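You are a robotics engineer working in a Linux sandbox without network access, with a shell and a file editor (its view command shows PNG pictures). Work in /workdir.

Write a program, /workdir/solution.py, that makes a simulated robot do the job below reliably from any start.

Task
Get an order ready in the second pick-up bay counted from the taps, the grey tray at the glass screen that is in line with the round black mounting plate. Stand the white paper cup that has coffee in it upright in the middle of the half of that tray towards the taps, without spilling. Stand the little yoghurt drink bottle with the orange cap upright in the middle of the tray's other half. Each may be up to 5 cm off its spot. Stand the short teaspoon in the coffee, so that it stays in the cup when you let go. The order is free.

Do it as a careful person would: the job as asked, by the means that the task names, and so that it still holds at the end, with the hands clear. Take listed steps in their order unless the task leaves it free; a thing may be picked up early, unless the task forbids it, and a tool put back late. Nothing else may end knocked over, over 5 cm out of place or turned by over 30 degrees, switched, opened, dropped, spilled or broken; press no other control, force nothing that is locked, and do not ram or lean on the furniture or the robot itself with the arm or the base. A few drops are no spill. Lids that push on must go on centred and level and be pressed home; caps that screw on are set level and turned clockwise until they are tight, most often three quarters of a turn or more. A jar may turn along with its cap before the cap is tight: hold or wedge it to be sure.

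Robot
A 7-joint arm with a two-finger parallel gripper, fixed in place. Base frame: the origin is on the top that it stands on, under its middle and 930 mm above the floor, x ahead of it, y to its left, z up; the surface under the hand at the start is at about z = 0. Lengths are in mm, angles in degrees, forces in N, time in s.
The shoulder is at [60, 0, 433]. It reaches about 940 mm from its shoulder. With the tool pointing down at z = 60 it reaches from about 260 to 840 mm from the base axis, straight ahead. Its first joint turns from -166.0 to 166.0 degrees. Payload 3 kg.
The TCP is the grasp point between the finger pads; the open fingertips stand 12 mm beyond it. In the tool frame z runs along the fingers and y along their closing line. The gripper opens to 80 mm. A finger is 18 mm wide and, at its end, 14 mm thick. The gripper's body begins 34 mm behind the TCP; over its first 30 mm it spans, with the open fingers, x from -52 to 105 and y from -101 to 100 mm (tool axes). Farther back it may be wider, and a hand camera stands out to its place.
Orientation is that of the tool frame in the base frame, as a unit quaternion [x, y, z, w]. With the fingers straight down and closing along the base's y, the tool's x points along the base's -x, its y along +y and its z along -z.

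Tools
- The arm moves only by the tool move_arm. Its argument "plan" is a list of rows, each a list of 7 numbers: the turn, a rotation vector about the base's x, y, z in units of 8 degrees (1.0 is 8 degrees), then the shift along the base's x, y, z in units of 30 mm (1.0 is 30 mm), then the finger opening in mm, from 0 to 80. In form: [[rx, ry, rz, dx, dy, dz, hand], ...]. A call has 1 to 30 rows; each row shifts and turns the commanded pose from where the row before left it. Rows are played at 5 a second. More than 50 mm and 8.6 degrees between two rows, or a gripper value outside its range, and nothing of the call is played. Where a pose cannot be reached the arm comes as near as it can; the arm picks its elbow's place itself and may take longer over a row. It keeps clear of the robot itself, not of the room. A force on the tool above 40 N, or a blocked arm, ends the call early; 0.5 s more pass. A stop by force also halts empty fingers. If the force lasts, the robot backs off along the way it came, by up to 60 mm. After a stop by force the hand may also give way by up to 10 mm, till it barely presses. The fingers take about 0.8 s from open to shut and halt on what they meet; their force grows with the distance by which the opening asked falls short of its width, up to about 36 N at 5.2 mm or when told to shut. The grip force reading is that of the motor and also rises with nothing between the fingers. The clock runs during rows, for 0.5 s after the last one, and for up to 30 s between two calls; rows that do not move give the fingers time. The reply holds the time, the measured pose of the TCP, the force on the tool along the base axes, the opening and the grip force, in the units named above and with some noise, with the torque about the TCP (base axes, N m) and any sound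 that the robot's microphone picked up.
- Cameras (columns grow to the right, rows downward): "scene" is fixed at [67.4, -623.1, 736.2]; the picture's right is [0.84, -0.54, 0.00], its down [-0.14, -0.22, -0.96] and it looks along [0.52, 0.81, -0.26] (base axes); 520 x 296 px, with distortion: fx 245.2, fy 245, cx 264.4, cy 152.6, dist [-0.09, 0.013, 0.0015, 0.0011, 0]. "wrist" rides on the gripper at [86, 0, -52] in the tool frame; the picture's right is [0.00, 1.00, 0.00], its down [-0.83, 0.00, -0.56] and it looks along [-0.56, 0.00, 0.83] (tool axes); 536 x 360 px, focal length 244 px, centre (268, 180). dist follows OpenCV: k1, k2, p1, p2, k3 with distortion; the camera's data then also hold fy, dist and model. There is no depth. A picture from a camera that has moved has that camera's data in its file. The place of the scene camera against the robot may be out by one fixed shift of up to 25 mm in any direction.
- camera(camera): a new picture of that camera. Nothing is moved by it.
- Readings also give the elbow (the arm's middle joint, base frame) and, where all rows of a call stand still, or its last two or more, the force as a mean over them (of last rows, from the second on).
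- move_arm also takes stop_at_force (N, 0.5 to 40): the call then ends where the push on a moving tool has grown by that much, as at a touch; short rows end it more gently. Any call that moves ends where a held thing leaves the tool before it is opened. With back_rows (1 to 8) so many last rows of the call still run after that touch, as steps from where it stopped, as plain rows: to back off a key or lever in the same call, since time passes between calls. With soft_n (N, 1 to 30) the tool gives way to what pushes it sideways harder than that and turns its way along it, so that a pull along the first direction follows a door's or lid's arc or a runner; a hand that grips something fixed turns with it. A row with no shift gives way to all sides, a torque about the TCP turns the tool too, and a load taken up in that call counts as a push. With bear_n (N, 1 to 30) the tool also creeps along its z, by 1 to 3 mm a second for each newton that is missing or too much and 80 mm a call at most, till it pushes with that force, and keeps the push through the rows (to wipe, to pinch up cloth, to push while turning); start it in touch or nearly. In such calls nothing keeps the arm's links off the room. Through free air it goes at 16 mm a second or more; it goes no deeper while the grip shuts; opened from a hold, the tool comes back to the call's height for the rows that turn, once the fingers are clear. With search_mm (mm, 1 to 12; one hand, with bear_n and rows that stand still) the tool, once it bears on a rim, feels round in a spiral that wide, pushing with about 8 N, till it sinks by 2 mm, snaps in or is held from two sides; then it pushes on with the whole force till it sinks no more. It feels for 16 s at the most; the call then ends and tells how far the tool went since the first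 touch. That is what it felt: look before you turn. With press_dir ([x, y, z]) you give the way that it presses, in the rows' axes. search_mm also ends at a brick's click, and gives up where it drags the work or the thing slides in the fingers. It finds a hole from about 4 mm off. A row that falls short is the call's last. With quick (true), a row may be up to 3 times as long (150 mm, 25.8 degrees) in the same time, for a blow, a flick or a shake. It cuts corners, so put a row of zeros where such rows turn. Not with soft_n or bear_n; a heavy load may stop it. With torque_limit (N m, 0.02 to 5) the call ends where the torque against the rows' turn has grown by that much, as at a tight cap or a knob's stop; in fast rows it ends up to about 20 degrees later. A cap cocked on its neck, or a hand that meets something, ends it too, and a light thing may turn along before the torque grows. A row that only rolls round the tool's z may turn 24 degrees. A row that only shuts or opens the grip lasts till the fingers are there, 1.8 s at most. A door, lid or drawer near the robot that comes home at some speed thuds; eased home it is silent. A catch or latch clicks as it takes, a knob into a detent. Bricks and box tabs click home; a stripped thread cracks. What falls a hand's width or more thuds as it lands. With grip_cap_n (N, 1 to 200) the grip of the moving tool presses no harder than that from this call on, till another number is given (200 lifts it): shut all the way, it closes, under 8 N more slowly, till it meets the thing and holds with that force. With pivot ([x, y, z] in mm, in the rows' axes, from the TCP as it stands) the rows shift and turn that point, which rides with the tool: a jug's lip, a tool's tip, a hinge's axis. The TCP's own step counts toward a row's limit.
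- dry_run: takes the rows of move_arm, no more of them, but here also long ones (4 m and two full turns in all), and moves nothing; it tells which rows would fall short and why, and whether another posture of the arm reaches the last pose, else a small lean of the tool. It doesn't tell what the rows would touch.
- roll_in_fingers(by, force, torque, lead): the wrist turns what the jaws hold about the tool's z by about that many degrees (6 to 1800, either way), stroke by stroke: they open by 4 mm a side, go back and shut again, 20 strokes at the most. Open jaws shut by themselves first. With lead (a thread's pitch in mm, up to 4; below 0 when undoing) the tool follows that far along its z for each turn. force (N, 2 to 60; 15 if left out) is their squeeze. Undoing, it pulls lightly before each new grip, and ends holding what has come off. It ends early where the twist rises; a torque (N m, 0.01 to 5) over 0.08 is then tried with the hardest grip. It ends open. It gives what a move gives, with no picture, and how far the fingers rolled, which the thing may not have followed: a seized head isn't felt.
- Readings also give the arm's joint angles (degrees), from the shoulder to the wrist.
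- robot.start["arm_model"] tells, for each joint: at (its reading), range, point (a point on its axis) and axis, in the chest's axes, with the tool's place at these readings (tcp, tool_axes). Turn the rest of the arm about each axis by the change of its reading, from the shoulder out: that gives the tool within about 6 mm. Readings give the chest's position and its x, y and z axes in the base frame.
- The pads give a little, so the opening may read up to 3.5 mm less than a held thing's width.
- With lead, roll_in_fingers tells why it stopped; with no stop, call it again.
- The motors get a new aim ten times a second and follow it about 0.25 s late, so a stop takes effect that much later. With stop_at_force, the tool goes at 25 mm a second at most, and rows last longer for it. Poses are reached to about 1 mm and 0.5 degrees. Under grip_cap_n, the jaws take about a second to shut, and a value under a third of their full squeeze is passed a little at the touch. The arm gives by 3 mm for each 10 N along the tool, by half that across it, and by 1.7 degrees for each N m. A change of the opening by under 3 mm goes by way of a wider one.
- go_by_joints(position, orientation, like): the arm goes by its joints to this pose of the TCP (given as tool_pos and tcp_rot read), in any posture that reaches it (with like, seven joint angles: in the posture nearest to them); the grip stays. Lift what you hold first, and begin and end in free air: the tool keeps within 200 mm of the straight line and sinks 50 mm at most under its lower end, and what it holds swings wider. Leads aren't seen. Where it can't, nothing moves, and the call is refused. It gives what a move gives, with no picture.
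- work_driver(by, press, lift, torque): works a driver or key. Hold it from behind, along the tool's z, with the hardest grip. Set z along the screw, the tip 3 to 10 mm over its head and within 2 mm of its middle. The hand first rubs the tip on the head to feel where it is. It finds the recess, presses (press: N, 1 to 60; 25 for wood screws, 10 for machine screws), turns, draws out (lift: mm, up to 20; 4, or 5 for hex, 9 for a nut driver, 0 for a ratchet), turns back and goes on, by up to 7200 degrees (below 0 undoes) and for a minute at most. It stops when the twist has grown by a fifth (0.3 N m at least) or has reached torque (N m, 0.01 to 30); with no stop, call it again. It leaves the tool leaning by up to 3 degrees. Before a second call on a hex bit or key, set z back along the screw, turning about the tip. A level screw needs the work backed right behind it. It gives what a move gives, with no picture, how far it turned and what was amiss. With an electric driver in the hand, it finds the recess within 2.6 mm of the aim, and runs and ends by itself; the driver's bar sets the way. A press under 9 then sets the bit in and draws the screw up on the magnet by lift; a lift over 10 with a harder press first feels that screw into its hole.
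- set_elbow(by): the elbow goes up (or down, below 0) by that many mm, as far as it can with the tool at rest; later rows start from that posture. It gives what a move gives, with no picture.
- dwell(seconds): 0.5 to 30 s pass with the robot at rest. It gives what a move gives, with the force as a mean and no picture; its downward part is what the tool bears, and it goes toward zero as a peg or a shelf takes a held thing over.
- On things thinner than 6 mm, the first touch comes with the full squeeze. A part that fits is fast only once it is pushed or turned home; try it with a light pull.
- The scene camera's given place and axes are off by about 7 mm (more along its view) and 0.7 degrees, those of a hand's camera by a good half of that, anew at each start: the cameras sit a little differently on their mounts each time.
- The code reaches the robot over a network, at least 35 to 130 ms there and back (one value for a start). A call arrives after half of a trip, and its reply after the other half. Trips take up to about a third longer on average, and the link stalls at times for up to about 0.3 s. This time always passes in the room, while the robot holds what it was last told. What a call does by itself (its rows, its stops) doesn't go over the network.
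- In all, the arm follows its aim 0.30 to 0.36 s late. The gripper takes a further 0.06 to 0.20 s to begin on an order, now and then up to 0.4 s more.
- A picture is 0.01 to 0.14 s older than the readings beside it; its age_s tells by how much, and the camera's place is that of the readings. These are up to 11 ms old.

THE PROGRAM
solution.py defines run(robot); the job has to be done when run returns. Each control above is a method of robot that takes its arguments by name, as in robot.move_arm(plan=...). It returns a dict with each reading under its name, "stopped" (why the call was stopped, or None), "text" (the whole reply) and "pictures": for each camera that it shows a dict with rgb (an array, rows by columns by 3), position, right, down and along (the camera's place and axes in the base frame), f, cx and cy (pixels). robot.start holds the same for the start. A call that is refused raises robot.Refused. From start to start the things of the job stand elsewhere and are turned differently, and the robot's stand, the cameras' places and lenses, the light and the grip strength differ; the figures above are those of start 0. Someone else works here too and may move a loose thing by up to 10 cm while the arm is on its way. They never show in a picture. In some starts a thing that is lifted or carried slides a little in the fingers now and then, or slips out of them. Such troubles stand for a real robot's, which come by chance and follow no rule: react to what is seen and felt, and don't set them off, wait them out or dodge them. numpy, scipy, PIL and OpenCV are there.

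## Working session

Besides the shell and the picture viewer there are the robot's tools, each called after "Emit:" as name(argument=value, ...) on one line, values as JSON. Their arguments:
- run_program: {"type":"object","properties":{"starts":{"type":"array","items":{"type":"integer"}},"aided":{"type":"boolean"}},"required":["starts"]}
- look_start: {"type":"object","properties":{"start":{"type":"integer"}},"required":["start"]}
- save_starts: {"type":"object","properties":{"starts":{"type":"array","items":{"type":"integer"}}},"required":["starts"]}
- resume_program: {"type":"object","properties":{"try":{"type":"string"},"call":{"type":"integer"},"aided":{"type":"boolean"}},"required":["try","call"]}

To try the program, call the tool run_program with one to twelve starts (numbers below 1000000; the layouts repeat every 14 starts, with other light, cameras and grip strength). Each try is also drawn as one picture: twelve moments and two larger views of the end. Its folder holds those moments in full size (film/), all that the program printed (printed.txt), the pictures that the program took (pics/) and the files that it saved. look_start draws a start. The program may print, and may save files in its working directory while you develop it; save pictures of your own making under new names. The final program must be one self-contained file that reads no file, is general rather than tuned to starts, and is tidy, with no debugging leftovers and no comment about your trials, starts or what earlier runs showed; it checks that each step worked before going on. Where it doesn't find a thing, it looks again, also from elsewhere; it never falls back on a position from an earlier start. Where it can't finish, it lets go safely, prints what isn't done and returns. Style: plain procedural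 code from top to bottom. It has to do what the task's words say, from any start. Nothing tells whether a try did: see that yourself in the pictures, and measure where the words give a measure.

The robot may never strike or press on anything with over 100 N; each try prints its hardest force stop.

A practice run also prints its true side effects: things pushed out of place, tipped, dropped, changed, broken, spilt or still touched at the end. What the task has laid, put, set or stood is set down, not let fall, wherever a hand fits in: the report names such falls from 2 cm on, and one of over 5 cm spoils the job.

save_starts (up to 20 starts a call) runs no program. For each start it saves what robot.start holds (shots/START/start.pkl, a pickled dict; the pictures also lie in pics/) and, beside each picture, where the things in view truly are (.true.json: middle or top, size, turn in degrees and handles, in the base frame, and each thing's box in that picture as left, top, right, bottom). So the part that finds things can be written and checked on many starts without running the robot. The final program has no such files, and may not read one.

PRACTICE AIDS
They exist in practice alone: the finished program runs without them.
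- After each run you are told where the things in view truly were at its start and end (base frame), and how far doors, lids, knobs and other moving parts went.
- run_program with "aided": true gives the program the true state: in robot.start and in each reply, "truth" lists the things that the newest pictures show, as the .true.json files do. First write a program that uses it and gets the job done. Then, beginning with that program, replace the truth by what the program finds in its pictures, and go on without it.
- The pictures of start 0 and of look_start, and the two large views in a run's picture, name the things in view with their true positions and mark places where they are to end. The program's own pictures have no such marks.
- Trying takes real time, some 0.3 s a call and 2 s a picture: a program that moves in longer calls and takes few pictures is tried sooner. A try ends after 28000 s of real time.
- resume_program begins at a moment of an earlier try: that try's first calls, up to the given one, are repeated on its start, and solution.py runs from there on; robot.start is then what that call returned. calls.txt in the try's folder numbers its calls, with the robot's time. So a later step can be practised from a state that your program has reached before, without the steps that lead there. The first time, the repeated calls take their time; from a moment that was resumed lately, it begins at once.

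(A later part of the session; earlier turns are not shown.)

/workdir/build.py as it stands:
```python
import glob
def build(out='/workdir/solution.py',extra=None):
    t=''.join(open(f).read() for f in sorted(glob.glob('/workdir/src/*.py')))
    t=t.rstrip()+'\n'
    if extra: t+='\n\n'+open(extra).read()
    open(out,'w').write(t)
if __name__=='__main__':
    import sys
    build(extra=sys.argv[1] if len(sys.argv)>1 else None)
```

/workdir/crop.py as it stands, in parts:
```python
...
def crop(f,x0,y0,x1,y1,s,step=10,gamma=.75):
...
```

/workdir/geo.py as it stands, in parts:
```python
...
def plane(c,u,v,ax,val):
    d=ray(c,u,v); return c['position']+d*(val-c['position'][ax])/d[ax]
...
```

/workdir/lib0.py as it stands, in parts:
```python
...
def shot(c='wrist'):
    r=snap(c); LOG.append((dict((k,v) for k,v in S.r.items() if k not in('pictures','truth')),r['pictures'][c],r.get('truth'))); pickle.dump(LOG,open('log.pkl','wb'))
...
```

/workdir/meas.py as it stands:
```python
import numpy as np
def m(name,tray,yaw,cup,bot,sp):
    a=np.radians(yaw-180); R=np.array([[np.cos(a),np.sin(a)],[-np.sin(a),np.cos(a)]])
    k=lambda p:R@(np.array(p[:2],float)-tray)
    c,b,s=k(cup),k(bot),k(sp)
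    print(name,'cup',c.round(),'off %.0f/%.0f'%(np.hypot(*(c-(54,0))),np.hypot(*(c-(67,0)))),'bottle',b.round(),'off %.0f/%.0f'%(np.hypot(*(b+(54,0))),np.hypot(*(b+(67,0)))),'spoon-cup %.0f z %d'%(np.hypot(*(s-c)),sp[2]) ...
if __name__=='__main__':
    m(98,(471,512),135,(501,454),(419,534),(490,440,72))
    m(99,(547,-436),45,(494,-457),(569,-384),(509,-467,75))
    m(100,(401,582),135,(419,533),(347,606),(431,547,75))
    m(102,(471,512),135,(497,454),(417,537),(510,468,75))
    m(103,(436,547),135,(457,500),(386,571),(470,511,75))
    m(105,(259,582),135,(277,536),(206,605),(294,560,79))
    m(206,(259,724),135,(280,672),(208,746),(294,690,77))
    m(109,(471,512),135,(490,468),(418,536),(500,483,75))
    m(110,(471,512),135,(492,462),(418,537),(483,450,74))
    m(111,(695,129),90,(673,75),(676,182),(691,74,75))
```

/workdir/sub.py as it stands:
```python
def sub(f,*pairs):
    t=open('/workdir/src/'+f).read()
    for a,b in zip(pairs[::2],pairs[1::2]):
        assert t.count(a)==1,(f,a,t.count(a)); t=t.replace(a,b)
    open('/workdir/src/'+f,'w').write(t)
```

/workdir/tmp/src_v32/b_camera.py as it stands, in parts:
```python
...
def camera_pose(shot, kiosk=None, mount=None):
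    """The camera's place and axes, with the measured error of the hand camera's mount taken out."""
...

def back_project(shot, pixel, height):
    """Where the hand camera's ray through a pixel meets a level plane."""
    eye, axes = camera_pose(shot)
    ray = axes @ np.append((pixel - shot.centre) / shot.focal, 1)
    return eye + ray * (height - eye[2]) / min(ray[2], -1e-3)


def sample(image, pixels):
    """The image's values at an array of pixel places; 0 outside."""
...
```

```bash
cd /workdir; cat src/h_look.py src/i_carry.py
```

```text
# ---------------------------------------------------------------- looking

FIRST_VIEWS = (((-60, -130), 140), ((230, -150), 85), ((620, -80), 30))
MORE_VIEWS = (((780, -70), 30), ((-260, -150), 140), ((120, -300), 70), ((0, -40), 90), ((430, -90), 30),
              ((-130, -340), 150), ((520, -380), 20), ((-450, -100), 150))


def view_from(target, heading, height=300.0, latitude=30):
    """Take a picture of a place from above, looking roughly towards heading; None if the arm cannot."""
    tracks = []
    for swing in np.arange(-latitude, latitude + 1, 15):
        for pitch in (-20, -10, 0, 12):
            for higher in (0, 50):
                axes = tool_axes(heading + swing, pitch)
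                rise = height + higher
                eye = np.append(target[:2], rise + 50) - level(heading + swing) * rise * np.tan(np.radians(pitch + 26))
                cost = abs(swing) / 10 + abs(pitch + 10) / 5 + higher / 15
                tracks.append(make_track([(eye - axes @ [86, 0, -52], axes)], cost))
    field = room_with(S.things)
    roomy = [track for track in tracks
             if balls_room(field, *track.poses[0], np.vstack([HAND_BALLS, finger_balls(80)])) > 35]
    track = best_track(roomy, [(80, False, 0)], field)
    if track is None:
        return None
    if S.gap != 80:
        set_fingers(80)
    travel(track.joints)
    return still_picture()


def still_picture():
    play(np.zeros((1, 6)))
    return snap()


def note_things(shots, names):
    """Look for these things all over the pictures, and keep the best sighting of each."""
    for name in names:
        sightings = []
        for shot in shots:
            eye = camera_pose(shot)[0]
            found = FINDERS[name](shot, eye, 650)
            if found:
                sightings.append((found[0] - np.linalg.norm(found[1][:3] - eye) / 2500, found[1]))
        if sightings:
            S.things[name] = max(sightings, key=lambda sighting: sighting[0])[1]


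def find_kiosk():
    """Find the kiosk's frame, check it from close by and note the things on the way."""
    shots = [prepare(S.robot.start["pictures"][camera], camera == "wrist") for camera in ("wrist", "scene")]
    for _ in range(3):
        kiosk, score, rival = match_kiosk(shots)
        if score > 65 and score > 1.2 * rival:
            S.kiosk, S.mount = kiosk, np.zeros(6)
            S.room = furnished_room()
            get_clear()
            close = []
            for target, heading in FIRST_VIEWS:
                close += filter(None, [view_from(target, heading)])
                share = fit_kiosk(close) if close else 0
                S.room = furnished_room()
                if share < 0.5:
                    break
            else:
                close += [shot for shot in shots if shot.wrist]
                fit_kiosk(close)
                S.room = furnished_room()
                note_things(close, FINDERS)
                return
        position, axes = tool_pose()
        position[2] = max(position[2], 660)
        move_to(position, axes, stop_at_force=10)
        shots = [snap("scene")]
        for swing in (-70, 70, 0):
            move_to(position, turn("z", swing) @ axes)
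            shots.append(snap())
    raise Trouble("the pick-up bays were not found")


def sight(name, shot):
    """Look for a thing round its last known place; tells whether it is in the picture."""
    found = FINDERS[name](shot, S.things[name][:3], 130)
    if found:
        S.things[name] = found[1]
    return bool(found)


def find_again(name):
    """Look for a thing round its last known place, then all over the counter."""
    if name in S.things:
        place = S.things[name]
        facing = np.degrees(np.arctan2(*(place[:3] - to_kiosk(np.zeros(3), np.eye(3))[0])[1::-1]))
        for swing in (0, 50, -50):
            shot = view_from(place, facing + swing, 280)
            if shot and sight(name, shot):
                return True
        del S.things[name]
    if name in S.lost:
        return False
    for swing, height in ((0, 300), (35, 240)):
        for target, heading in MORE_VIEWS + FIRST_VIEWS:
            shot = view_from(target, heading + swing, height)
            if shot:
                note_things([shot], [other for other in FINDERS if other not in S.things])
            if name in S.things:
                return True
    print(f"The {name} is nowhere to be seen.")
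    S.lost.add(name)
    return False


# ---------------------------------------------------------------- picking up and setting down

SPOTS = {"cup": np.array([54.0, 0.0]), "bottle": np.array([-54.0, 0.0])}
AIMS = {"cup": np.array([52.0, -22.0]), "bottle": np.array([-54.0, -20.0])}  # leaves the hand room at the ledge
OPEN = {"cup": 40, "bottle": 60, "spoon": 28}
LET_GO = {"cup": 30, "bottle": 50, "spoon": 22}
HELD = {"cup": (0.5, 7.0), "bottle": (27.0, 40.0), "spoon": (0.5, 14.0)}
LOW_LIFT = {"cup": 9, "bottle": 9, "spoon": 15}  # a thing that slides in the fingers has nowhere to fall
SHAPES = {  # balls in each thing's own frame
    "cup": np.vstack([np.c_[ring(24, 8, 8), [8] * 8], np.c_[ring(40, 103, 10), [8] * 10], [(0, 0, 55, 39)]]),
    "bottle": np.vstack([np.c_[ring(16, 8, 6), [8] * 6], [(0, 0, 42, 24), (0, 0, 72, 21)]]),
    "spoon": np.array([(x, 0, 7, 7) for x in (-64, -40, -15, 10, 32, 64)] + [(47, y, 7, 7) for y in (-8, 8)], float)}


def gap_to(name, place):
    return np.linalg.norm(S.things[name][:2] - place[:2])


def grip_pose(pose, grip):
    """The tool's pose for a grip on a thing; a grip is a tool pose in the thing's own frame."""
    spin = turn("z", pose[3])
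    return pose[:3] + spin @ grip.position, spin @ grip.axes


def make_grip(name, position, axes, cost, droop=0, **notes):
    load = np.c_[(SHAPES[name][:, :3] - position) @ axes, SHAPES[name][:, 3]]
    return SimpleNamespace(position=np.asarray(position, float), axes=axes, cost=cost, load=load, droop=droop,
                           aside=0, **notes)


def carrying_grips(name):
    """The cup is pinched at its rim, the bottle held by its cap, the spoon in its middle."""
    grips = []
    if name == "spoon":
        for heading, pitch, roll, along in product((0, 180), (0, 15, -15, 28), (0, 13, -13), (-5, -25, 8)):
            axes = turn("x", roll) @ tool_axes(heading, pitch)
            tips = abs(axes[2]) @ (9, OPEN[name] / 2 + 10, 12)
            cost = abs(pitch) / 8 + abs(along + 5) / 5 + 8 * (along > 0) + abs(roll)
            grips.append(make_grip(name, (along, 0, tips), axes, cost, heading=heading))
        return grips
    for heading in range(0, 360, 10):
        if name == "bottle":
            grips += [make_grip(name, (0, 0, 99), tool_axes(heading, pitch), abs(pitch - 32) / 6, heading=heading)
                      for pitch in (0, 15, 25, 35, 44, 52, 60)]
            continue
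        for side in (1, -1):
            for pitch, height, cost in ((0, 97, 3), (15, 97, 1), (25, 97, 0), (32, 97, 3), (38, 99, 6), (43, 101.5, 9)):
                axes = turn("z", heading) @ turn("x", 7 * side) @ tool_axes(0, pitch)
                grips.append(make_grip(name, 41.5 * level(heading - 90 * side) + height * UP, axes, cost,
                                       droop=8 * (pitch > 30), heading=heading))
    return grips


def way_in(position, axes, aside=0):
    """The poses to look from, to begin the last approach from, and to grip at."""
    look = position - 110 * axes[:, 2] + (-aside, aside / 6, 50)
    raised = axes @ turn("y", max(np.degrees(np.arcsin(-axes[2, 0])) - 28, 0))
    return [(look, raised), (position - 45 * axes[:, 2], axes), (position, axes)]


def failures_from(look):
    """How often a step that began by looking from about here has gone wrong."""
    return sum(np.linalg.norm(look[0] - place) < 40 for place in S.failed_from)


def legs_in(name):
    return [(OPEN[name], False, 0)] * 2 + [(OPEN[name], False, 14 if name == "spoon" else 0)]


def carry_legs(name):
    dip, width = (14 if name == "spoon" else 0), HELD[name][1]
    return (legs_in(name) + [(width, False, dip)] + [(width, True, 0)] * 5
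            + [(width, False, dip), (LET_GO[name], False, dip), (LET_GO[name], False, 0)])


def carry_track(name, grip, goal, way):
    """Pick the thing up, carry it low and level by four corners, and set it down at goal."""
    start = S.things[name]
    spin = wrapped(goal[3] - start[3])
    poses = way_in(*grip_pose(start, grip), grip.aside)
    swing = spin if way.swing is None else way.swing
    turns = np.array([0, way.early * swing, swing, swing, spin, spin])
    poses += [grip_pose(np.append(corner + grip.droop * UP, start[3] + turned), grip)
              for corner, turned in zip([np.append(start[:2], way.corners[0, 2]), *way.corners[1:]], turns)]
    poses += way_in(*grip_pose(goal, grip))[::-1]
    cost = grip.cost + way.cost + abs(np.diff(turns)).sum() / 25 + 8 * failures_from(poses[0])
    return make_track(poses, cost, grip.load, grip=grip, goal=goal, way=way)


def carry_ways(name, goal, field, low):
    """A few short ways along which the thing itself passes: round what is in the way if low, else over it."""
    start, ways = S.things[name], []
    shape = SHAPES[name] if name != "spoon" else np.array([(0.0, 0, 7, 7)])
    rest = ground(start[:3] + ring(26, 0)).max()
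    for lift in [LOW_LIFT[name]] if low else (24, 40, 135):
        heights = np.full(6, max(rest, goal[2]) + lift)
        if low and name != "spoon" and goal[2] > 0:  # rise before the tray, to clear its edge even after a slide
            heights = np.maximum(rest + lift, lift + np.array([0, 0, 0, 0, 7, 7]))
        for lane in {min(start[1], goal[1]), (start[1] + goal[1]) / 2, -70, -100, -122, -134, -150, -175, -350}:
            for lead in (0, 0.1, 0.25, 0.5):
                first = start[0] + lead * (goal[0] - start[0])
                run = (goal[0] - first) / 3
                stops = (first, first + np.clip(run, -100, 100), goal[0] - np.clip(run, -200, 200), goal[0])
                corners = np.c_[[start[:2], *((x, lane) for x in stops), goal[:2]], heights]
                line = np.vstack([np.linspace(a, b, 30) for a, b in zip(corners, corners[1:])])
                room = min(balls_room(field, line, np.eye(3), shape).min(), 10)
                length = np.linalg.norm(np.diff(corners, axis=0), axis=1).sum()
                cost = lift / 3 + length / 150 + max(lane + 100, 0) / 30
                if room > 4:
                    ways.append((cost - room, cost, lift, lane, corners))
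    best = {}
    for _, cost, lift, lane, corners in sorted(ways, key=lambda way: way[0]):
        best.setdefault((lift, lane), (cost, corners))
    swings = [(0, 0), (None, 0), (None, 1)] + [(swing, 0) for swing in (-90, -60, -30, 30, 60, 90) if name != "spoon"]
    return [SimpleNamespace(corners=corners, swing=swing, early=early, cost=cost + early)
            for cost, corners in list(best.values())[:3] for swing, early in swings]


def plan_carry(name, places, headings, low, moved=()):
    """The best way to take a thing to one of the places, turned so that the hand or the spoon has a heading."""
    field = room_with(dict(without(name), **dict(moved)))
    grips = carrying_grips(name)
    if name == "spoon":  # the fingers feel for what the spoon lies on
        for grip in grips:
            under = ground(grip_pose(S.things[name], grip)[0] + ring(6, 0))
            grip.cost += 15 * (under.min() < S.things[name][2])
    if S.things[name][0] > 560:  # beside the taps there may be no room to look from straight behind
        grips += [SimpleNamespace(**{**vars(grip), "aside": 90, "cost": grip.cost + 2}) for grip in grips]
    picks = [make_track(way_in(*grip_pose(S.things[name], grip), grip.aside), grip.cost, grip=grip) for grip in grips]
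    picks = reachable(reachable(clear_tracks(picks, legs_in(name), field), 2, field), 0, field)
    ends = []
    for place in places if picks else ():
        ways = carry_ways(name, standing(place), field, low)
        for pick, heading in product(picks, headings):
            goal = np.append(standing(place), heading - (name != "spoon") * pick.grip.heading)
            if ways and not (low and pick.grip.droop and gap_to(name, place) > 220):
                cost = pick.cost - pick.room / 2 + ways[0].cost + abs(wrapped(goal[3] - S.things[name][3])) / 25
                ends.append(make_track(way_in(*grip_pose(goal, pick.grip)), cost, grip=pick.grip, goal=goal, ways=ways))
    ends, best = clear_tracks(ends, legs_in(name), field)[:1000], None
    while ends and not (best and best.merit > 33):
        tracks = [carry_track(name, end.grip, end.goal, way) for end in ends[:200] for way in end.ways]
        track, ends = best_track(tracks, carry_legs(name), field), ends[200:]
        if track and not (best and best.merit > track.merit):
            best = track
    return best


def holding(name):
    return S.gap == 0 and HELD[name][0] < S.reply["finger_gap"] < HELD[name][1]


def unmoved(name, before, leeway, shot=None):
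    """Whether a thing is still as before; a change along the shot's line of sight counts for less."""
    change = S.things[name] - before
    if shot and name != "spoon":
        ray = unit(before[:3] + BOTTLE_TOP * UP - camera_pose(shot)[0])
        change[:3] -= 0.75 * (change[:3] @ ray) * ray
    return np.linalg.norm(change[:2]) < leeway and abs(wrapped(change[3])) < 10


def go_and_look(name, track):
    """Go to the track's first pose and look at the thing; tells whether it is still where it was."""
    before, S.looked_from = S.things[name], track.poses[0][0]
    travel(track.joints)
    if not sight(name, still_picture()):
        raise Trouble(f"the {name} is no longer where it was")
    return unmoved(name, before, 15)


def take(name, track, feel):
    """Reach for the thing, grip it and lift it to the track's fourth pose; False if it has moved meanwhile."""
    before, (position, axes) = S.things[name], track.poses[2]
    set_fingers(OPEN[name])
    move_to(*track.poses[1])
    shot = snap()
    if not (sight(name, shot) and unmoved(name, before, 7, shot)):
        move_to(*track.poses[0])
        if not sight(name, snap()):
            raise Trouble(f"the {name} is no longer where it was")
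        if not unmoved(name, before, 5):
            return False
        move_to(*track.poses[1])
    if feel:
        move_to(position + 7 * UP, axes, stop_at_force=5)
        if not feel_down(14, 2.5) or tool_pose()[0][2] > position[2] + 6:
            raise Trouble(f"the fingers did not get down beside the {name}")
        glide(tool_pose()[0] + 0.7 * UP, axes, 1.0)
    else:
        move_to(position, axes, stop_at_force=4)
    set_fingers(0)
    if not holding(name):
        raise Trouble(f"the fingers missed the {name}")
    position, axes = tool_pose()
    S.held, S.hold, S.trail = name, (S.things[name][:3] - position) @ axes, [(position, axes)]
    carry_to(name, track.poses[3], 10)
    return True


def carry_to(name, pose, pace, **options):
    """Move on with the thing, and check that it still hangs in the fingers."""
    stopped = glide(*pose, pace, **options)
    if not holding(name):
        raise Trouble(f"the {name} slipped out of the fingers")
    if stopped or np.linalg.norm(tool_pose()[0] - pose[0]) > 12:
        raise Trouble(f"the {name} could not be carried on ({stopped})")
    S.trail.append(pose)


def let_go(name):
    set_fingers(LET_GO[name])
    S.held = None
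    look, back, _ = way_in(*tool_pose())
    move_to(*back, 10)
    move_to(*look)
    set_fingers(80)


def set_down(name, position, axes):
    """Lower the thing until it stands, let go and draw the hand back."""
    if tool_pose()[0][2] < position[2] + 14 or not glide(position + 10 * UP, axes, 4.0, stop_at_force=3):
        feel_down(tool_pose()[0][2] - position[2] + (-1.5 if name == "spoon" else 2), 2)
    if tool_pose()[0][2] > position[2] + 35:
        raise Trouble(f"something is in the way under the {name}")
    let_go(name)


def carry(name, track):
    """Carry a thing as planned, and look where it has come to stand."""
    if not go_and_look(name, track):
        return
    track = carry_track(name, track.grip, track.goal, track.way)
    if not fits_from_here(track, carry_legs(name), room_with(without(name))):
        return
    if not take(name, track, feel=name == "spoon"):
        return
    for pose in track.poses[4:9]:
        carry_to(name, pose, 20, stop_at_force=2)
    set_down(name, *track.poses[9])
    S.things[name] = track.goal * [1, 1, 1, name == "spoon"]
    if not sight(name, snap()):
        raise Trouble(f"the {name} is not to be seen where it was set down")
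```

```bash
cd /workdir; cat src/j_spoon.py src/k_main.py
```

```text
# ---------------------------------------------------------------- the spoon
#
# The spoon is first laid with its handle over the rim of the mounting plate. There the fingers get a deep
# grip on the handle's end with the hand leaning far over, so that the spoon hangs nearly upright once the
# hand has swung over to lean the other way.

DIP_LEGS = [(10, True, 0), (10, False, 25), (LET_GO["spoon"], False, 25), (LET_GO["spoon"], False, 0)]
SPOON_LEGS = legs_in("spoon") + [(10, False, 14), (10, True, 0), (10, True, 0)] + DIP_LEGS
PINCH, BOWL_TIP = np.array([-55.0, 0.0, 0.0]), np.array([70.0, 0.0, 11.0])  # as it lies over the rim


def overhangs(pose):
    """Whether the spoon lies on the plate with enough of its handle over the rim."""
    on_plate = ground(pose[:3] + np.arange(-70, 70)[:, None] * level(pose[3])) == PLATE_TOP
    return 29 < on_plate.argmax() < 58 and on_plate[-1]


def steep_grip(lean, cost):
    grip = make_grip("spoon", PINCH + 6.5 * UP, tool_axes(180, -lean), cost)
    pinch, grip.tip = (np.array([PINCH, BOWL_TIP]) - grip.position) @ grip.axes
    grip.slant = np.degrees(np.arctan2(*(grip.tip - pinch)[::-2]))
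    grip.load = np.c_[np.linspace(pinch, grip.tip, 11)[[0, 2, 4, 6, 8, 9]], [8, 8, 8, 8, 14, 14]]
    return grip


def dips(grip, cup, field):
    """The best ways to lower the spoon into the cup, its handle leaning a little towards the glass."""
    tracks = []
    for heading, pitch, offset in product((90, 80, 100, 65, 115), range(15, 56, 4), (12, 4)):
        lean, axes = 90 - grip.slant - pitch, tool_axes(heading, pitch)
        position = cup[:3] - np.clip(lean, -offset, offset) * level(heading) + 7 * UP - axes @ grip.tip
        look, back, _ = way_in(position, axes)
        if -8 < lean < 24:
            cost = abs(lean - 13) / 2 + abs(heading - 90) / 10 + (12 - offset) / 8
            tracks.append(make_track([(position + 130 * UP, axes), (position, axes), back, look], cost, grip.load,
                                     heading=heading, pitch=pitch))
    return clear_tracks(tracks, DIP_LEGS, field)[:10]


def spoon_track(pose, grip, dip, swing):
    """Pick the spoon up, swing it upright low over the open counter, and lower it into the cup."""
    turned, lane, height = swing
    look, near, (position, axes) = way_in(*grip_pose(pose, grip))
    above = dip.poses[0][0]
    heading = ((pose[3] + 270) % 360 - 90 + dip.heading) / 2 + turned
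    upright = (np.array([(position[0] + above[0]) / 2, lane, height]), tool_axes(heading))
    ready = (above - (0, 75, 25), tool_axes(dip.heading + (heading - dip.heading) / 3, dip.pitch - 18))
    cost = grip.cost + dip.cost + abs(turned) / 20 + (height - 135) / 12 + 8 * failures_from(look)
    return make_track([look, near, (position, axes), (position + 25 * UP, axes), upright, ready] + dip.poses,
                      cost, grip.load, grip=grip, dip=dip, swing=swing)


def plan_standing(pose, things):
    """The best way to stand a spoon that lies over the plate's rim in the cup, or None."""
    field, tracks = room_with(things), []
    for grip in (steep_grip(50, 0), steep_grip(45, 1), steep_grip(40, 3), steep_grip(35, 6)):
        for dip, swing in product(dips(grip, things["cup"], field), product((-40, 0, 40), (-190, -140), (135, 200))):
            tracks.append(spoon_track(pose, grip, dip, swing))
    return best_track(tracks, SPOON_LEGS, field)


def plan_overhang(low):
    """A way to lay the spoon over the plate's rim, where the leaning hand gets at it with the tray filled."""
    start, grip, picks = S.things["spoon"], steep_grip(45, 0), []
    things = {name: S.things[name] if on_its_spot(name) else np.append(standing(aim), 0) for name, aim in AIMS.items()}
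    for outward in range(-15, 180, 8):
        pose = np.append(standing(PLATE + (PLATE_RADIUS - 30) * level(outward)[:2]), outward + 180)
        cost = gap_to("spoon", pose) / 60 + abs(wrapped(pose[3] - start[3])) / 40
        picks.append(make_track(way_in(*grip_pose(pose, grip)), cost, pose=pose))
    picks = [pick for pick in clear_tracks(picks, legs_in("spoon"), room_with(things)) if pick.room > 10]
    for least, pick in product((28, -np.inf), picks):
        later = plan_standing(pick.pose, things)
        if later and later.merit > least and (track := plan_carry("spoon", [pick.pose], pick.pose[3:], low)):
            return track
    return None


def stand_spoon(track):
    """Pick the spoon up as planned and stand it in the coffee."""
    if not go_and_look("spoon", track):
        return
    track = spoon_track(S.things["spoon"], track.grip, track.dip, track.swing)
    if not fits_from_here(track, SPOON_LEGS, room_with(without("spoon"))) or not take("spoon", track, feel=False):
        return
    for pose in track.poses[4:6]:
        carry_to("spoon", pose, 25)
    cup, shot = S.things["cup"], snap()
    if not (sight("cup", shot) and unmoved("cup", cup, 10, shot)):
        raise Trouble("the cup is no longer where it was")
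    carry_to("spoon", track.poses[6], 25)
    position, axes = track.poses[7]
    touched = glide(position + 12 * UP, axes, 5.0, stop_at_force=2.5) or feel_down(23, 2)
    if not (touched and holding("spoon") and tool_pose()[0][2] < position[2] + 22):
        glide(*track.poses[6], 10)
        raise Trouble("the spoon did not reach the bottom of the cup")
    let_go("spoon")
    del S.things["spoon"]

# ---------------------------------------------------------------- the job

def on_its_spot(name):
    return name in S.things and gap_to(name, SPOTS[name]) < 42


def left_to_do():
    return [name for name in ("bottle", "cup") if not on_its_spot(name)] + ([] if S.spoon_in else ["spoon"])


def can_be_done():
    """What is left to do, without the things that were searched for in vain."""
    missing = S.lost - set(S.things)
    return [name for name in left_to_do() if name not in missing and not (name == "spoon" and "cup" in missing)]


def plan_serving(name, low, moved=()):
    return plan_carry(name, [AIMS[name]], range(60, 121, 10), low, moved)


def plan_aside(name, low):
    """A way to stand the cup or the bottle in the open, from where it can be gripped anew."""
    places = np.array([(x, y) for x in (220, 290, 360, -220, -290) for y in (-60, -128)]
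                      + [(x, -130) for x in (450, 540, 600)])
    places = sorted((place for place in places if gap_to(name, place) > 55), key=lambda place: gap_to(name, place))
    places.sort(key=lambda place: any(gap_to(other, place) < 170 for other in without(name)))
    return plan_carry(name, places[:4], range(0, 360, 40), low)


def best_serving(waiting, low):
    """Which thing to serve first, and how, so that the other one can follow."""
    plans = []
    for name in waiting:
        if track := plan_serving(name, low):
            later = [plan_serving(other, low, {name: track.goal}) for other in waiting if other != name]
            merit = track.merit + sum(other.merit if other else -20 for other in later)
            plans.append((merit + 5 * (name == "bottle"), name, track))
    return max(plans, key=lambda plan: plan[0])[1:] if plans else None


def make_room(names, place, lows):
    """Stand aside the one of these things that is nearest to a place; tells whether there was a way."""
    for S.subject, low in product(sorted(names, key=lambda name: gap_to(name, place)), lows):
        if S.put_aside.count(S.subject) < 4 - low and (track := plan_aside(S.subject, low)):
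            S.put_aside.append(S.subject)
            carry(S.subject, track)
            return True
    return False


def next_step():
    """Do the one thing that brings the order on best."""
    to_do = can_be_done()
    for S.subject in to_do:
        if S.subject not in S.things:
            return find_again(S.subject)
    waiting = [name for name in to_do if name != "spoon"]
    S.subject = "spoon"
    if "spoon" in to_do:
        spoon, others = S.things["spoon"], without("spoon")
        if overhangs(spoon) and not waiting and (track := plan_standing(spoon, others)):
            return stand_spoon(track)
        if not (overhangs(spoon) and waiting):
            if track := plan_overhang(True) or plan_overhang(False):
                return carry("spoon", track)
            if make_room([name for name in others if gap_to(name, spoon) < 190], spoon, (True, False)):
                return
    for low in (True, False):
        if plan := best_serving(waiting, low):
            S.subject, track = plan
            return carry(S.subject, track)
        if waiting and make_room(waiting if low else without("spoon"), S.things[waiting[0]], [low]):
            return
    raise Trouble("the hand does not get at what is left")


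def inspect():
    """Look at the tray from above, to see what stands on it and whether the spoon is in the cup."""
    unseen, S.spoon_in = {name for name in AIMS if name in S.things}, False
    for heading, height in ((90, 280), (55, 240), (125, 240)):
        shot = view_from((10, -20), heading, height, 15)
        seen = {name for name in AIMS if shot and name in S.things and sight(name, shot)}
        unseen -= seen
        S.spoon_in = S.spoon_in or "cup" in seen and (coffee_streak(shot) > 8 or rim_notch(shot) > 0.38)
        if S.spoon_in and not unseen:
            break
    if S.spoon_in:
        S.things.pop("spoon", None)
    for name in unseen:
        find_again(name)


def withdraw():
    """Set down what is held, right here if it hangs low, else where it was taken; then draw the hand clear."""
    if name := S.held:
        if holding(name) and (name == "spoon" or tool_pose()[0][2] > S.trail[0][0][2] + 23):
            for pose in S.trail[:0:-1]:
                glide(*pose, 20)
        position, axes = tool_pose()
        taken_from = S.things[name][2]
        S.things[name], S.held = np.append(standing(position + axes @ S.hold), 0), None
        if holding(name):
            set_down(name, np.append(position[:2], S.trail[0][0][2] + S.things[name][2] - taken_from), axes)
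    if tool_pose()[0][2] < 150:
        if S.reply["finger_gap"] > 1:
            set_fingers(min(max(S.gap, S.reply["finger_gap"] + 16), 80))
        for pose in way_in(*tool_pose())[1::-1]:
            glide(*pose, 10, stop_at_force=10)
    get_clear()


def run(robot):
    S.robot, S.reply, S.gap = robot, robot.start, 80
    S.kiosk, S.mount, S.random = np.zeros(3), np.zeros(6), np.random.default_rng(0)
    S.things, S.subject, S.held, S.spoon_in = {}, "cup", None, False
    S.looked_from, S.failed_from, S.put_aside, S.lost = np.zeros(3), [], [], set()
    try:
        find_kiosk()
    except (Trouble, robot.Refused) as trouble:
        print(f"Nothing is done: {trouble}.")
        return
    troubled = False
    for _ in range(30):
        try:
            if troubled:
                withdraw()
                if S.subject == "spoon" and on_its_spot("cup"):
                    inspect()
                if S.subject in left_to_do():
                    find_again(S.subject)
            troubled = False
            if can_be_done():
                next_step()
                if "spoon" not in S.things and on_its_spot("cup"):
                    inspect()
            if not left_to_do():
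                print("The order is ready.")
                return
            if not can_be_done():
                break
        except (Trouble, robot.Refused) as trouble:
            print(f"Trouble: {trouble}.")
            troubled = True
            S.failed_from.append(S.looked_from)
            if len(S.failed_from) > 12:
                break
    try:
        withdraw()
    except (Trouble, robot.Refused) as trouble:
        print(f"Trouble: {trouble}.")
    print("Not done:", ", ".join(left_to_do()))
```

```bash
cd /workdir; python3 build.py; python3 - <<'E'
import ast,re,collections
t=open('solution.py').read()
L=t.split('\n')
print(len(L),'lines; long:',[i+1 for i,l in enumerate(L) if len(l)>120],'trailing ws:',[i+1 for i,l in enumerate(L) if l!=l.rstrip()])
tree=ast.parse(t)
names=collections.Counter(n.id for n in ast.walk(tree) if isinstance(n,ast.Name) and isinstance(n.ctx,ast.Load))
top=[]
for n in tree.body:
    if isinstance(n,(ast.FunctionDef,ast.ClassDef)): top.append(n.name)
    elif isinstance(n,ast.Assign):
        top+=[x.id for tg in n.targets for x in ast.walk(tg) if isinstance(x,ast.Name)]
    elif isinstance(n,(ast.Import,ast.ImportFrom)): top+=[a.asname or a.name for a in n.names]
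print('unused top:',[x for x in top if not names[x]],'dups',[x for x,c in collections.Counter(top).items() if c>1])
for f in ast.walk(tree):
    if isinstance(f,ast.FunctionDef):
        st={n.id for n in ast.walk(f) if isinstance(n,ast.Name) and isinstance(n.ctx,ast.Store)}|{a.arg for a in f.args.args}
        ld={n.id for n in ast.walk(f) if isinstance(n,ast.Name) and isinstance(n.ctx,ast.Load)}
        u=st-ld-{'_'}
        if u: print(f.name,'unused',u)
# blank lines before section rules
for i,l in enumerate(L):
    if l.startswith('# -----'):
        k=0
        while L[i-1-k]=='':k+=1
        print(i+1,k,l[-30:])
print([ (i+1,l) for i,l in enumerate(L) if re.search(r'open\(|pickle|truth|json|imwrite|start \d|debug|trial',l)])
print([l.strip() for l in L if 'print(' in l])
E
```

```text
1475 lines; long: [] trailing ws: []
unused top: ['back_project'] dups []
24 2 --------------------- geometry
66 2 --------------------- pictures
151 2 ------------ finding the kiosk
242 2 ----------- finding the things
477 2 ------------------- free space
571 2 ---------------------- the arm
643 2 --------------------- planning
777 2 ----------------------- moving
870 2 ---------------------- looking
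982 2 -- picking up and setting down
1226 3 -------------------- the spoon
1324 1 ---------------------- the job
[]
['print(f"The {name} is nowhere to be seen.")', 'print(f"Nothing is done: {trouble}.")', 'print("The order is ready.")', 'print(f"Trouble: {trouble}.")', 'print(f"Trouble: {trouble}.")', 'print("Not done:", ", ".join(left_to_do()))']
```

```bash
cd /workdir; grep -l back_project *.py src/*.py; python3 - <<'E'
from sub import sub
sub('b_camera.py','''def back_project(shot, pixel, height):
    """Where the hand camera's ray through a pixel meets a level plane."""
    eye, axes = camera_pose(shot)
    ray = axes @ np.append((pixel - shot.centre) / shot.focal, 1)
    return eye + ray * (height - eye[2]) / min(ray[2], -1e-3)


''','')
E
python3 - <<'E'
s=open('/workdir/build.py').read()
s=s.replace("t=''.join(open(f).read() for f","t='\\n\\n\\n'.join(open(f).read().strip('\\n') for f")
open('/workdir/build.py','w').write(s)
E
python3 build.py; python3 -c "
import solution
L=open('solution.py').read().split('\n')
print(len(L))
for i,l in enumerate(L):
    if l.startswith('# -----'):
        k=0
        while L[i-1-k]=='':k+=1
        print(k,end=' ')
"; cp solution.py tmp/final_candidate_1.py; md5sum solution.py
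```

```text
solution.py
t15.py
src/b_camera.py
1468
2 2 2 2 2 2 2 2 2 2 2 2 fd1bf6cffc9064dfbb45d7edeb96bf2b  solution.py
```

Emit:
run_program(starts=[400,401,402,403,404,405,406,407,408,409,410,411])

```text
start 400: the program ran to its end; ended at 259 s after 106 calls; force stops 0; side effects: none; picture: runs/039_start400/film.png
truly, at the start (base frame, mm): 
truly, at the end (base frame, mm): large paper cup middle [492.0, 460.0, 59.0], turned 41.0 degrees; second pick-up bay top [471.0, 512.0, 4.0], turned 135.0 degrees; yoghurt drink middle [420.0, 534.0, 56.0], turned -25.0 degrees; teaspoon middle [503.0, 475.0, 75.0], turned -128.0 degrees; lid middle [420.0, 534.0, 106.0], turned -25.0 degrees; second hatch shutter middle [533.0, 573.0, 79.0], slid to 0.0 (shut 0.0, open 158.0); clear plastic cup middle [509.0, 110.0, 85.0], turned -135.0 degrees; clear plastic cup middle [509.0, 110.0, 77.0], turned -68.0 degrees; clear plastic cup middle [509.0, 110.0, 69.0], turned 0.0 degrees; clear plastic cup middle [509.0, 110.0, 61.0], turned 67.0 degrees
truly, parts that move: second hatch shutter slides from 0 (shut) to 158 (open) mm: 0 at the start, 0 to 0 on the way, 0 at the end; first hatch shutter slides from 0 (shut) to 158 (open) mm: 0 at the start, 0 to 0 on the way, 0 at the end
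The order is ready.

start 401: the program ran to its end; ended at 409 s after 176 calls; force stops 0; side effects: none; picture: runs/039_start401/film.png
truly, at the start (base frame, mm): 
truly, at the end (base frame, mm): 
truly, parts that move: second hatch shutter slides from 0 (shut) to 158 (open) mm: 0 at the start, 0 to 0 on the way, 0 at the end; first hatch shutter slides from 0 (shut) to 158 (open) mm: 0 at the start, 0 to 0 on the way, 0 at the end; cold brew tap turns from 0 (shut) to 48 (open) degrees: 0 at the start, 0 to 0 on the way, 0 at the end; iced tea tap turns from 0 (shut) to 48 (open) degrees: 0 at the start, 0 to 0 on the way, 0 at the end
Trouble: the cup could not be carried on (stopped in row 6: the force on the tool changed by as much as was asked; the commanded pose now lies on the row's line, as far along as the tool got).
The order is ready.

start 402: the program ran to its end; ended at 556 s after 250 calls; force stops 0; side effects: none; picture: runs/039_start402/film.png
truly, at the start (base frame, mm): 
truly, at the end (base frame, mm): large paper cup middle [282.0, 679.0, 59.0], turned -8.0 degrees; second pick-up bay top [259.0, 724.0, 4.0], turned 135.0 degrees; yoghurt drink middle [208.0, 745.0, 56.0], turned 162.0 degrees; teaspoon middle [292.0, 693.0, 75.0], turned -124.0 degrees; lid middle [208.0, 745.0, 106.0], turned 162.0 degrees; second hatch shutter middle [321.0, 786.0, 79.0], slid to 0.0 (shut 0.0, open 158.0); clear plastic cup middle [297.0, 322.0, 85.0], turned -135.0 degrees; clear plastic cup middle [297.0, 322.0, 77.0], turned -68.0 degrees; clear plastic cup middle [297.0, 322.0, 69.0], turned 0.0 degrees; small paper cup middle [-158.0, 755.0, 79.0], turned 135.0 degrees
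truly, parts that move: second hatch shutter slides from 0 (shut) to 158 (open) mm: 0 at the start, 0 to 0 on the way, 0 at the end
Trouble: the spoon slipped out of the fingers.
Trouble: the spoon is no longer where it was.
Trouble: the spoon slipped out of the fingers.
Trouble: the bottle could not be carried on (stopped in row 3: the force on the tool changed by as much as was asked; the commanded pose now lies on the row's line, as far along as the tool got).
Trouble: the bottle could not be carried on (stopped in row 3: the force on the tool changed by as much as was asked; the commanded pose now lies on the row's line, as far along as the tool got).
The order is ready.

start 403: the program ran to its end; ended at 322 s after 139 calls; force stops 0; side effects: none; picture: runs/039_start403/film.png
truly, at the start (base frame, mm): large paper cup middle [915.0, -47.0, 55.0], turned -26.0 degrees; second pick-up bay top [471.0, 512.0, 4.0], turned 135.0 degrees; yoghurt drink middle [643.0, 313.0, 52.0], turned -27.0 degrees; teaspoon middle [421.0, 361.0, 9.0], turned -147.0 degrees; second hatch shutter middle [533.0, 573.0, 79.0], slid to 0.0 (shut 0.0, open 158.0)
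truly, at the end (base frame, mm): large paper cup middle [487.0, 465.0, 59.0], turned 34.0 degrees; second pick-up bay top [471.0, 512.0, 4.0], turned 135.0 degrees; yoghurt drink middle [418.0, 536.0, 56.0], turned -17.0 degrees; teaspoon middle [493.0, 493.0, 80.0], turned -99.0 degrees; lid middle [418.0, 536.0, 106.0], turned -17.0 degrees; second hatch shutter middle [533.0, 573.0, 79.0], slid to 0.0 (shut 0.0, open 158.0); clear plastic cup middle [509.0, 110.0, 85.0], turned -135.0 degrees; clear plastic cup middle [509.0, 110.0, 77.0], turned -68.0 degrees; small paper cup middle [54.0, 543.0, 79.0], turned 135.0 degrees; clear plastic cup middle [509.0, 110.0, 69.0], turned 0.0 degrees; clear plastic cup middle [509.0, 110.0, 61.0], turned 67.0 degrees
truly, parts that move: second hatch shutter slides from 0 (shut) to 158 (open) mm: 0 at the start, 0 to 0 on the way, 0 at the end; third hatch shutter slides from 0 (shut) to 158 (open) mm: 0 at the start, 0 to 0 on the way, 0 at the end
Trouble: the cup could not be carried on (stopped in row 5: the force on the tool changed by as much as was asked; the commanded pose now lies on the row's line, as far along as the tool got).
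The order is ready.

start 404: the program ran to its end; ended at 319 s after 141 calls; force stops 0; side effects: none; picture: runs/039_start404/film.png
truly, at the start (base frame, mm): large paper cup middle [743.0, 57.0, 55.0], turned -83.0 degrees; second pick-up bay top [471.0, 512.0, 4.0], turned 135.0 degrees; yoghurt drink middle [711.0, 245.0, 52.0], turned 78.0 degrees; teaspoon middle [585.0, 317.0, 7.0], turned -141.0 degrees; small paper cup middle [54.0, 543.0, 79.0], turned 135.0 degrees; small paper cup middle [-68.0, 419.0, 79.0], turned -158.0 degrees
truly, at the end (base frame, mm): large paper cup middle [485.0, 466.0, 59.0], turned -22.0 degrees; second pick-up bay top [471.0, 512.0, 4.0], turned 135.0 degrees; yoghurt drink middle [418.0, 535.0, 56.0], turned 98.0 degrees; teaspoon middle [497.0, 479.0, 75.0], turned -135.0 degrees; lid middle [418.0, 535.0, 106.0], turned 98.0 degrees; second hatch shutter middle [533.0, 573.0, 79.0], slid to 0.0 (shut 0.0, open 158.0); clear plastic cup middle [509.0, 110.0, 85.0], turned -135.0 degrees; clear plastic cup middle [509.0, 110.0, 77.0], turned -68.0 degrees; clear plastic cup middle [509.0, 110.0, 69.0], turned 0.0 degrees; clear plastic cup middle [509.0, 110.0, 61.0], turned 67.0 degrees; small paper cup middle [54.0, 543.0, 79.0], turned 135.0 degrees
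truly, parts that move: second hatch shutter slides from 0 (shut) to 158 (open) mm: 0 at the start, 0 to 0 on the way, 0 at the end; first hatch shutter slides from 0 (shut) to 158 (open) mm: 0 at the start, 0 to 0 on the way, 0 at the end
The order is ready.

start 405: the program ran to its end; ended at 363 s after 146 calls; force stops 0; side effects: none; picture: runs/039_start405/film.png
truly, at the start (base frame, mm): 
truly, at the end (base frame, mm): large paper cup middle [673.0, 78.0, 59.0], turned 0.0 degrees; second pick-up bay top [695.0, 129.0, 4.0], turned 90.0 degrees; yoghurt drink middle [673.0, 182.0, 56.0], turned -133.0 degrees; teaspoon middle [691.0, 74.0, 75.0], turned 170.0 degrees; lid middle [673.0, 182.0, 106.0], turned -133.0 degrees; second hatch shutter middle [782.0, 129.0, 79.0], slid to 0.0 (shut 0.0, open 158.0); clear plastic cup middle [438.0, -182.0, 85.0], turned -180.0 degrees; clear plastic cup middle [438.0, -182.0, 77.0], turned -112.0 degrees; clear plastic cup middle [438.0, -182.0, 69.0], turned -45.0 degrees; clear plastic cup middle [438.0, -182.0, 61.0], turned 23.0 degrees
truly, parts that move: second hatch shutter slides from 0 (shut) to 158 (open) mm: 0 at the start, 0 to 0 on the way, 0 at the end; iced tea tap turns from 0 (shut) to 48 (open) degrees: 0 at the start, 0 to 0 on the way, 0 at the end
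Trouble: the spoon slipped out of the fingers.
The order is ready.

start 406: the program ran to its end; ended at 293 s after 132 calls; force stops 0; side effects: none; picture: runs/039_start406/film.png
truly, at the start (base frame, mm): large paper cup middle [827.0, 144.0, 59.0], turned 38.0 degrees; second pick-up bay top [471.0, 512.0, 4.0], turned 135.0 degrees; yoghurt drink middle [504.0, 292.0, 52.0], turned -124.0 degrees; teaspoon middle [278.0, 455.0, 7.0], turned -24.0 degrees; small paper cup middle [54.0, 543.0, 79.0], turned 135.0 degrees; small paper cup middle [-68.0, 419.0, 79.0], turned -158.0 degrees; small paper cup middle [-68.0, 419.0, 71.0], turned -90.0 degrees; lid middle [504.0, 292.0, 102.0], turned -124.0 degrees; second hatch shutter middle [533.0, 573.0, 79.0], slid to 0.0 (shut 0.0, open 158.0); large paper cup middle [-83.0, 676.0, 81.0], turned 157.0 degrees
truly, at the end (base frame, mm): large paper cup middle [492.0, 461.0, 59.0], turned 43.0 degrees; second pick-up bay top [471.0, 512.0, 4.0], turned 135.0 degrees; yoghurt drink middle [419.0, 536.0, 56.0], turned -114.0 degrees; teaspoon middle [504.0, 475.0, 75.0], turned -136.0 degrees; lid middle [419.0, 536.0, 106.0], turned -114.0 degrees; second hatch shutter middle [533.0, 573.0, 79.0], slid to 0.0 (shut 0.0, open 158.0); clear plastic cup middle [509.0, 110.0, 85.0], turned -135.0 degrees; clear plastic cup middle [509.0, 110.0, 77.0], turned -68.0 degrees; clear plastic cup middle [509.0, 110.0, 69.0], turned 0.0 degrees; clear plastic cup middle [509.0, 110.0, 61.0], turned 67.0 degrees; small paper cup middle [54.0, 543.0, 79.0], turned 135.0 degrees
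truly, parts that move: second hatch shutter slides from 0 (shut) to 158 (open) mm: 0 at the start, 0 to 0 on the way, 0 at the end; first hatch shutter slides from 0 (shut) to 158 (open) mm: 0 at the start, 0 to 0 on the way, 0 at the end
The order is ready.

start 407: the program ran to its end; ended at 326 s after 160 calls; force stops 0; side effects: none; picture: runs/039_start407/film.png
truly, at the start (base frame, mm): 
truly, at the end (base frame, mm): 
truly, parts that move: second hatch shutter slides from 0 (shut) to 158 (open) mm: 0 at the start, 0 to 0 on the way, 0 at the end
The order is ready.

start 408: the program ran to its end; ended at 273 s after 108 calls; force stops 0; side effects: none; picture: runs/039_start408/film.png
truly, at the start (base frame, mm): 
truly, at the end (base frame, mm): large paper cup middle [417.0, 538.0, 59.0], turned 39.0 degrees; second pick-up bay top [401.0, 582.0, 4.0], turned 135.0 degrees; yoghurt drink middle [350.0, 608.0, 56.0], turned 0.0 degrees; teaspoon middle [427.0, 555.0, 75.0], turned -123.0 degrees; lid middle [350.0, 608.0, 106.0], turned 0.0 degrees; second hatch shutter middle [462.0, 644.0, 79.0], slid to 0.0 (shut 0.0, open 158.0); clear plastic cup middle [438.0, 181.0, 85.0], turned -135.0 degrees; clear plastic cup middle [438.0, 181.0, 77.0], turned -68.0 degrees; clear plastic cup middle [438.0, 181.0, 69.0], turned 0.0 degrees; clear plastic cup middle [438.0, 181.0, 61.0], turned 67.0 degrees; small paper cup middle [-17.0, 614.0, 79.0], turned 135.0 degrees
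truly, parts that move: second hatch shutter slides from 0 (shut) to 158 (open) mm: 0 at the start, 0 to 0 on the way, 0 at the end; third hatch shutter slides from 0 (shut) to 158 (open) mm: 0 at the start, 0 to 0 on the way, 0 at the end
The order is ready.

start 409: the program ran to its end; ended at 282 s after 120 calls; force stops 0; side effects: none; picture: runs/039_start409/film.png
truly, at the start (base frame, mm): large paper cup middle [616.0, 316.0, 55.0], turned 172.0 degrees; second pick-up bay top [471.0, 512.0, 4.0], turned 135.0 degrees; yoghurt drink middle [407.0, 229.0, 52.0], turned 32.0 degrees; teaspoon middle [223.0, 524.0, 7.0], turned -148.0 degrees; lid middle [407.0, 229.0, 102.0], turned 32.0 degrees; small paper cup middle [54.0, 543.0, 79.0], turned 135.0 degrees
truly, at the end (base frame, mm): large paper cup middle [498.0, 458.0, 59.0], turned 170.0 degrees; second pick-up bay top [471.0, 512.0, 4.0], turned 135.0 degrees; yoghurt drink middle [419.0, 534.0, 56.0], turned -68.0 degrees; teaspoon middle [509.0, 472.0, 75.0], turned -123.0 degrees; lid middle [419.0, 534.0, 106.0], turned -68.0 degrees; second hatch shutter middle [533.0, 573.0, 79.0], slid to 0.0 (shut 0.0, open 158.0); clear plastic cup middle [509.0, 110.0, 85.0], turned -135.0 degrees; clear plastic cup middle [509.0, 110.0, 77.0], turned -68.0 degrees; clear plastic cup middle [509.0, 110.0, 69.0], turned 0.0 degrees; clear plastic cup middle [509.0, 110.0, 61.0], turned 67.0 degrees; small paper cup middle [54.0, 543.0, 79.0], turned 135.0 degrees
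truly, parts that move: second hatch shutter slides from 0 (shut) to 158 (open) mm: 0 at the start, 0 to 0 on the way, 0 at the end; third hatch shutter slides from 0 (shut) to 158 (open) mm: 0 at the start, 0 to 0 on the way, 0 at the end
The order is ready.

start 410: the program ran to its end; ended at 287 s after 131 calls; force stops 0; side effects: none; picture: runs/039_start410/film.png
truly, at the start (base frame, mm): 
truly, at the end (base frame, mm): large paper cup middle [488.0, 461.0, 59.0], turned -23.0 degrees; second pick-up bay top [471.0, 512.0, 4.0], turned 135.0 degrees; yoghurt drink middle [417.0, 536.0, 56.0], turned -106.0 degrees; teaspoon middle [496.0, 477.0, 75.0], turned -123.0 degrees; lid middle [417.0, 536.0, 106.0], turned -106.0 degrees; second hatch shutter middle [533.0, 573.0, 79.0], slid to 0.0 (shut 0.0, open 158.0); clear plastic cup middle [509.0, 110.0, 85.0], turned -135.0 degrees; clear plastic cup middle [509.0, 110.0, 77.0], turned -68.0 degrees; clear plastic cup middle [509.0, 110.0, 69.0], turned 0.0 degrees; clear plastic cup middle [509.0, 110.0, 61.0], turned 67.0 degrees; small paper cup middle [54.0, 543.0, 79.0], turned 135.0 degrees
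truly, parts that move: second hatch shutter slides from 0 (shut) to 158 (open) mm: 0 at the start, 0 to 0 on the way, 0 at the end
The order is ready.

start 411: the program ran to its end; ended at 338 s after 143 calls; force stops 0; side effects: none; picture: runs/039_start411/film.png
truly, at the start (base frame, mm): 
truly, at the end (base frame, mm): large paper cup middle [460.0, 503.0, 59.0], turned -75.0 degrees; second pick-up bay top [436.0, 547.0, 4.0], turned 135.0 degrees; yoghurt drink middle [385.0, 570.0, 56.0], turned 7.0 degrees; teaspoon middle [483.0, 523.0, 80.0], turned -147.0 degrees; lid middle [385.0, 570.0, 106.0], turned 7.0 degrees; second hatch shutter middle [498.0, 609.0, 79.0], slid to 0.0 (shut 0.0, open 158.0); clear plastic cup middle [474.0, 146.0, 85.0], turned -135.0 degrees; clear plastic cup middle [474.0, 146.0, 77.0], turned -68.0 degrees; clear plastic cup middle [474.0, 146.0, 69.0], turned 0.0 degrees; clear plastic cup middle [474.0, 146.0, 61.0], turned 67.0 degrees
truly, parts that move: second hatch shutter slides from 0 (shut) to 158 (open) mm: 0 at the start, 0 to 0 on the way, 0 at the end; third hatch shutter slides from 0 (shut) to 158 (open) mm: 0 at the start, 0 to 0 on the way, 0 at the end
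Trouble: the bottle could not be carried on (stopped in row 8: the force on the tool changed by as much as was asked; the commanded pose now lies on the row's line, as far along as the tool got).
The order is ready.
```

```bash
cd /workdir; python3 - <<'E'
from meas import m
m(400,(471,512),135,(492,460),(420,534),(503,475,75))
m(402,(259,724),135,(282,679),(208,745),(292,693,75))
m(403,(471,512),135,(487,465),(418,536),(493,493,80))
m(404,(471,512),135,(485,466),(418,535),(497,479,75))
m(405,(695,129),90,(673,78),(673,182),(691,74,75))
m(406,(471,512),135,(492,461),(419,536),(504,475,75))
m(408,(401,582),135,(417,538),(350,608),(427,555,75))
m(409,(471,512),135,(498,458),(419,534),(509,472,75))
m(410,(471,512),135,(488,461),(417,536),(496,477,75))
m(411,(436,547),135,(460,503),(385,570),(483,523,80))
from PIL import Image
ims=[Image.open(f'runs/039_start{s}/film.png').convert('RGB').crop((660,600,1260,1000)) for s in (401,407,403,411)]
W=Image.new('RGB',(1200,800))
for k,i in enumerate(ims): W.paste(i,(600*(k%2),400*(k//2)))
W.save('tmp/ends.png')
E
```

```text
400 cup [ 52. -22.] off 22/27 bottle [-52. -21.] off 21/26 spoon-cup 19 z 75
402 cup [ 48. -16.] off 17/24 bottle [-51. -21.] off 21/27 spoon-cup 17 z 75
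403 cup [ 45. -22.] off 24/31 bottle [-54. -21.] off 21/24 spoon-cup 29 z 80
404 cup [ 42. -23.] off 25/33 bottle [-54. -21.] off 21/25 spoon-cup 18 z 75
405 cup [ 51. -22.] off 22/27 bottle [-53. -22.] off 22/26 spoon-cup 18 z 75
406 cup [ 51. -21.] off 21/27 bottle [-54. -20.] off 20/24 spoon-cup 18 z 75
408 cup [ 42. -20.] off 23/32 bottle [-54. -18.] off 18/22 spoon-cup 20 z 75
409 cup [ 57. -19.] off 19/21 bottle [-52. -21.] off 21/26 spoon-cup 18 z 75
410 cup [ 48. -24.] off 25/31 bottle [-55. -21.] off 21/24 spoon-cup 18 z 75
411 cup [ 48. -14.] off 15/24 bottle [-52. -20.] off 20/25 spoon-cup 30 z 80
```

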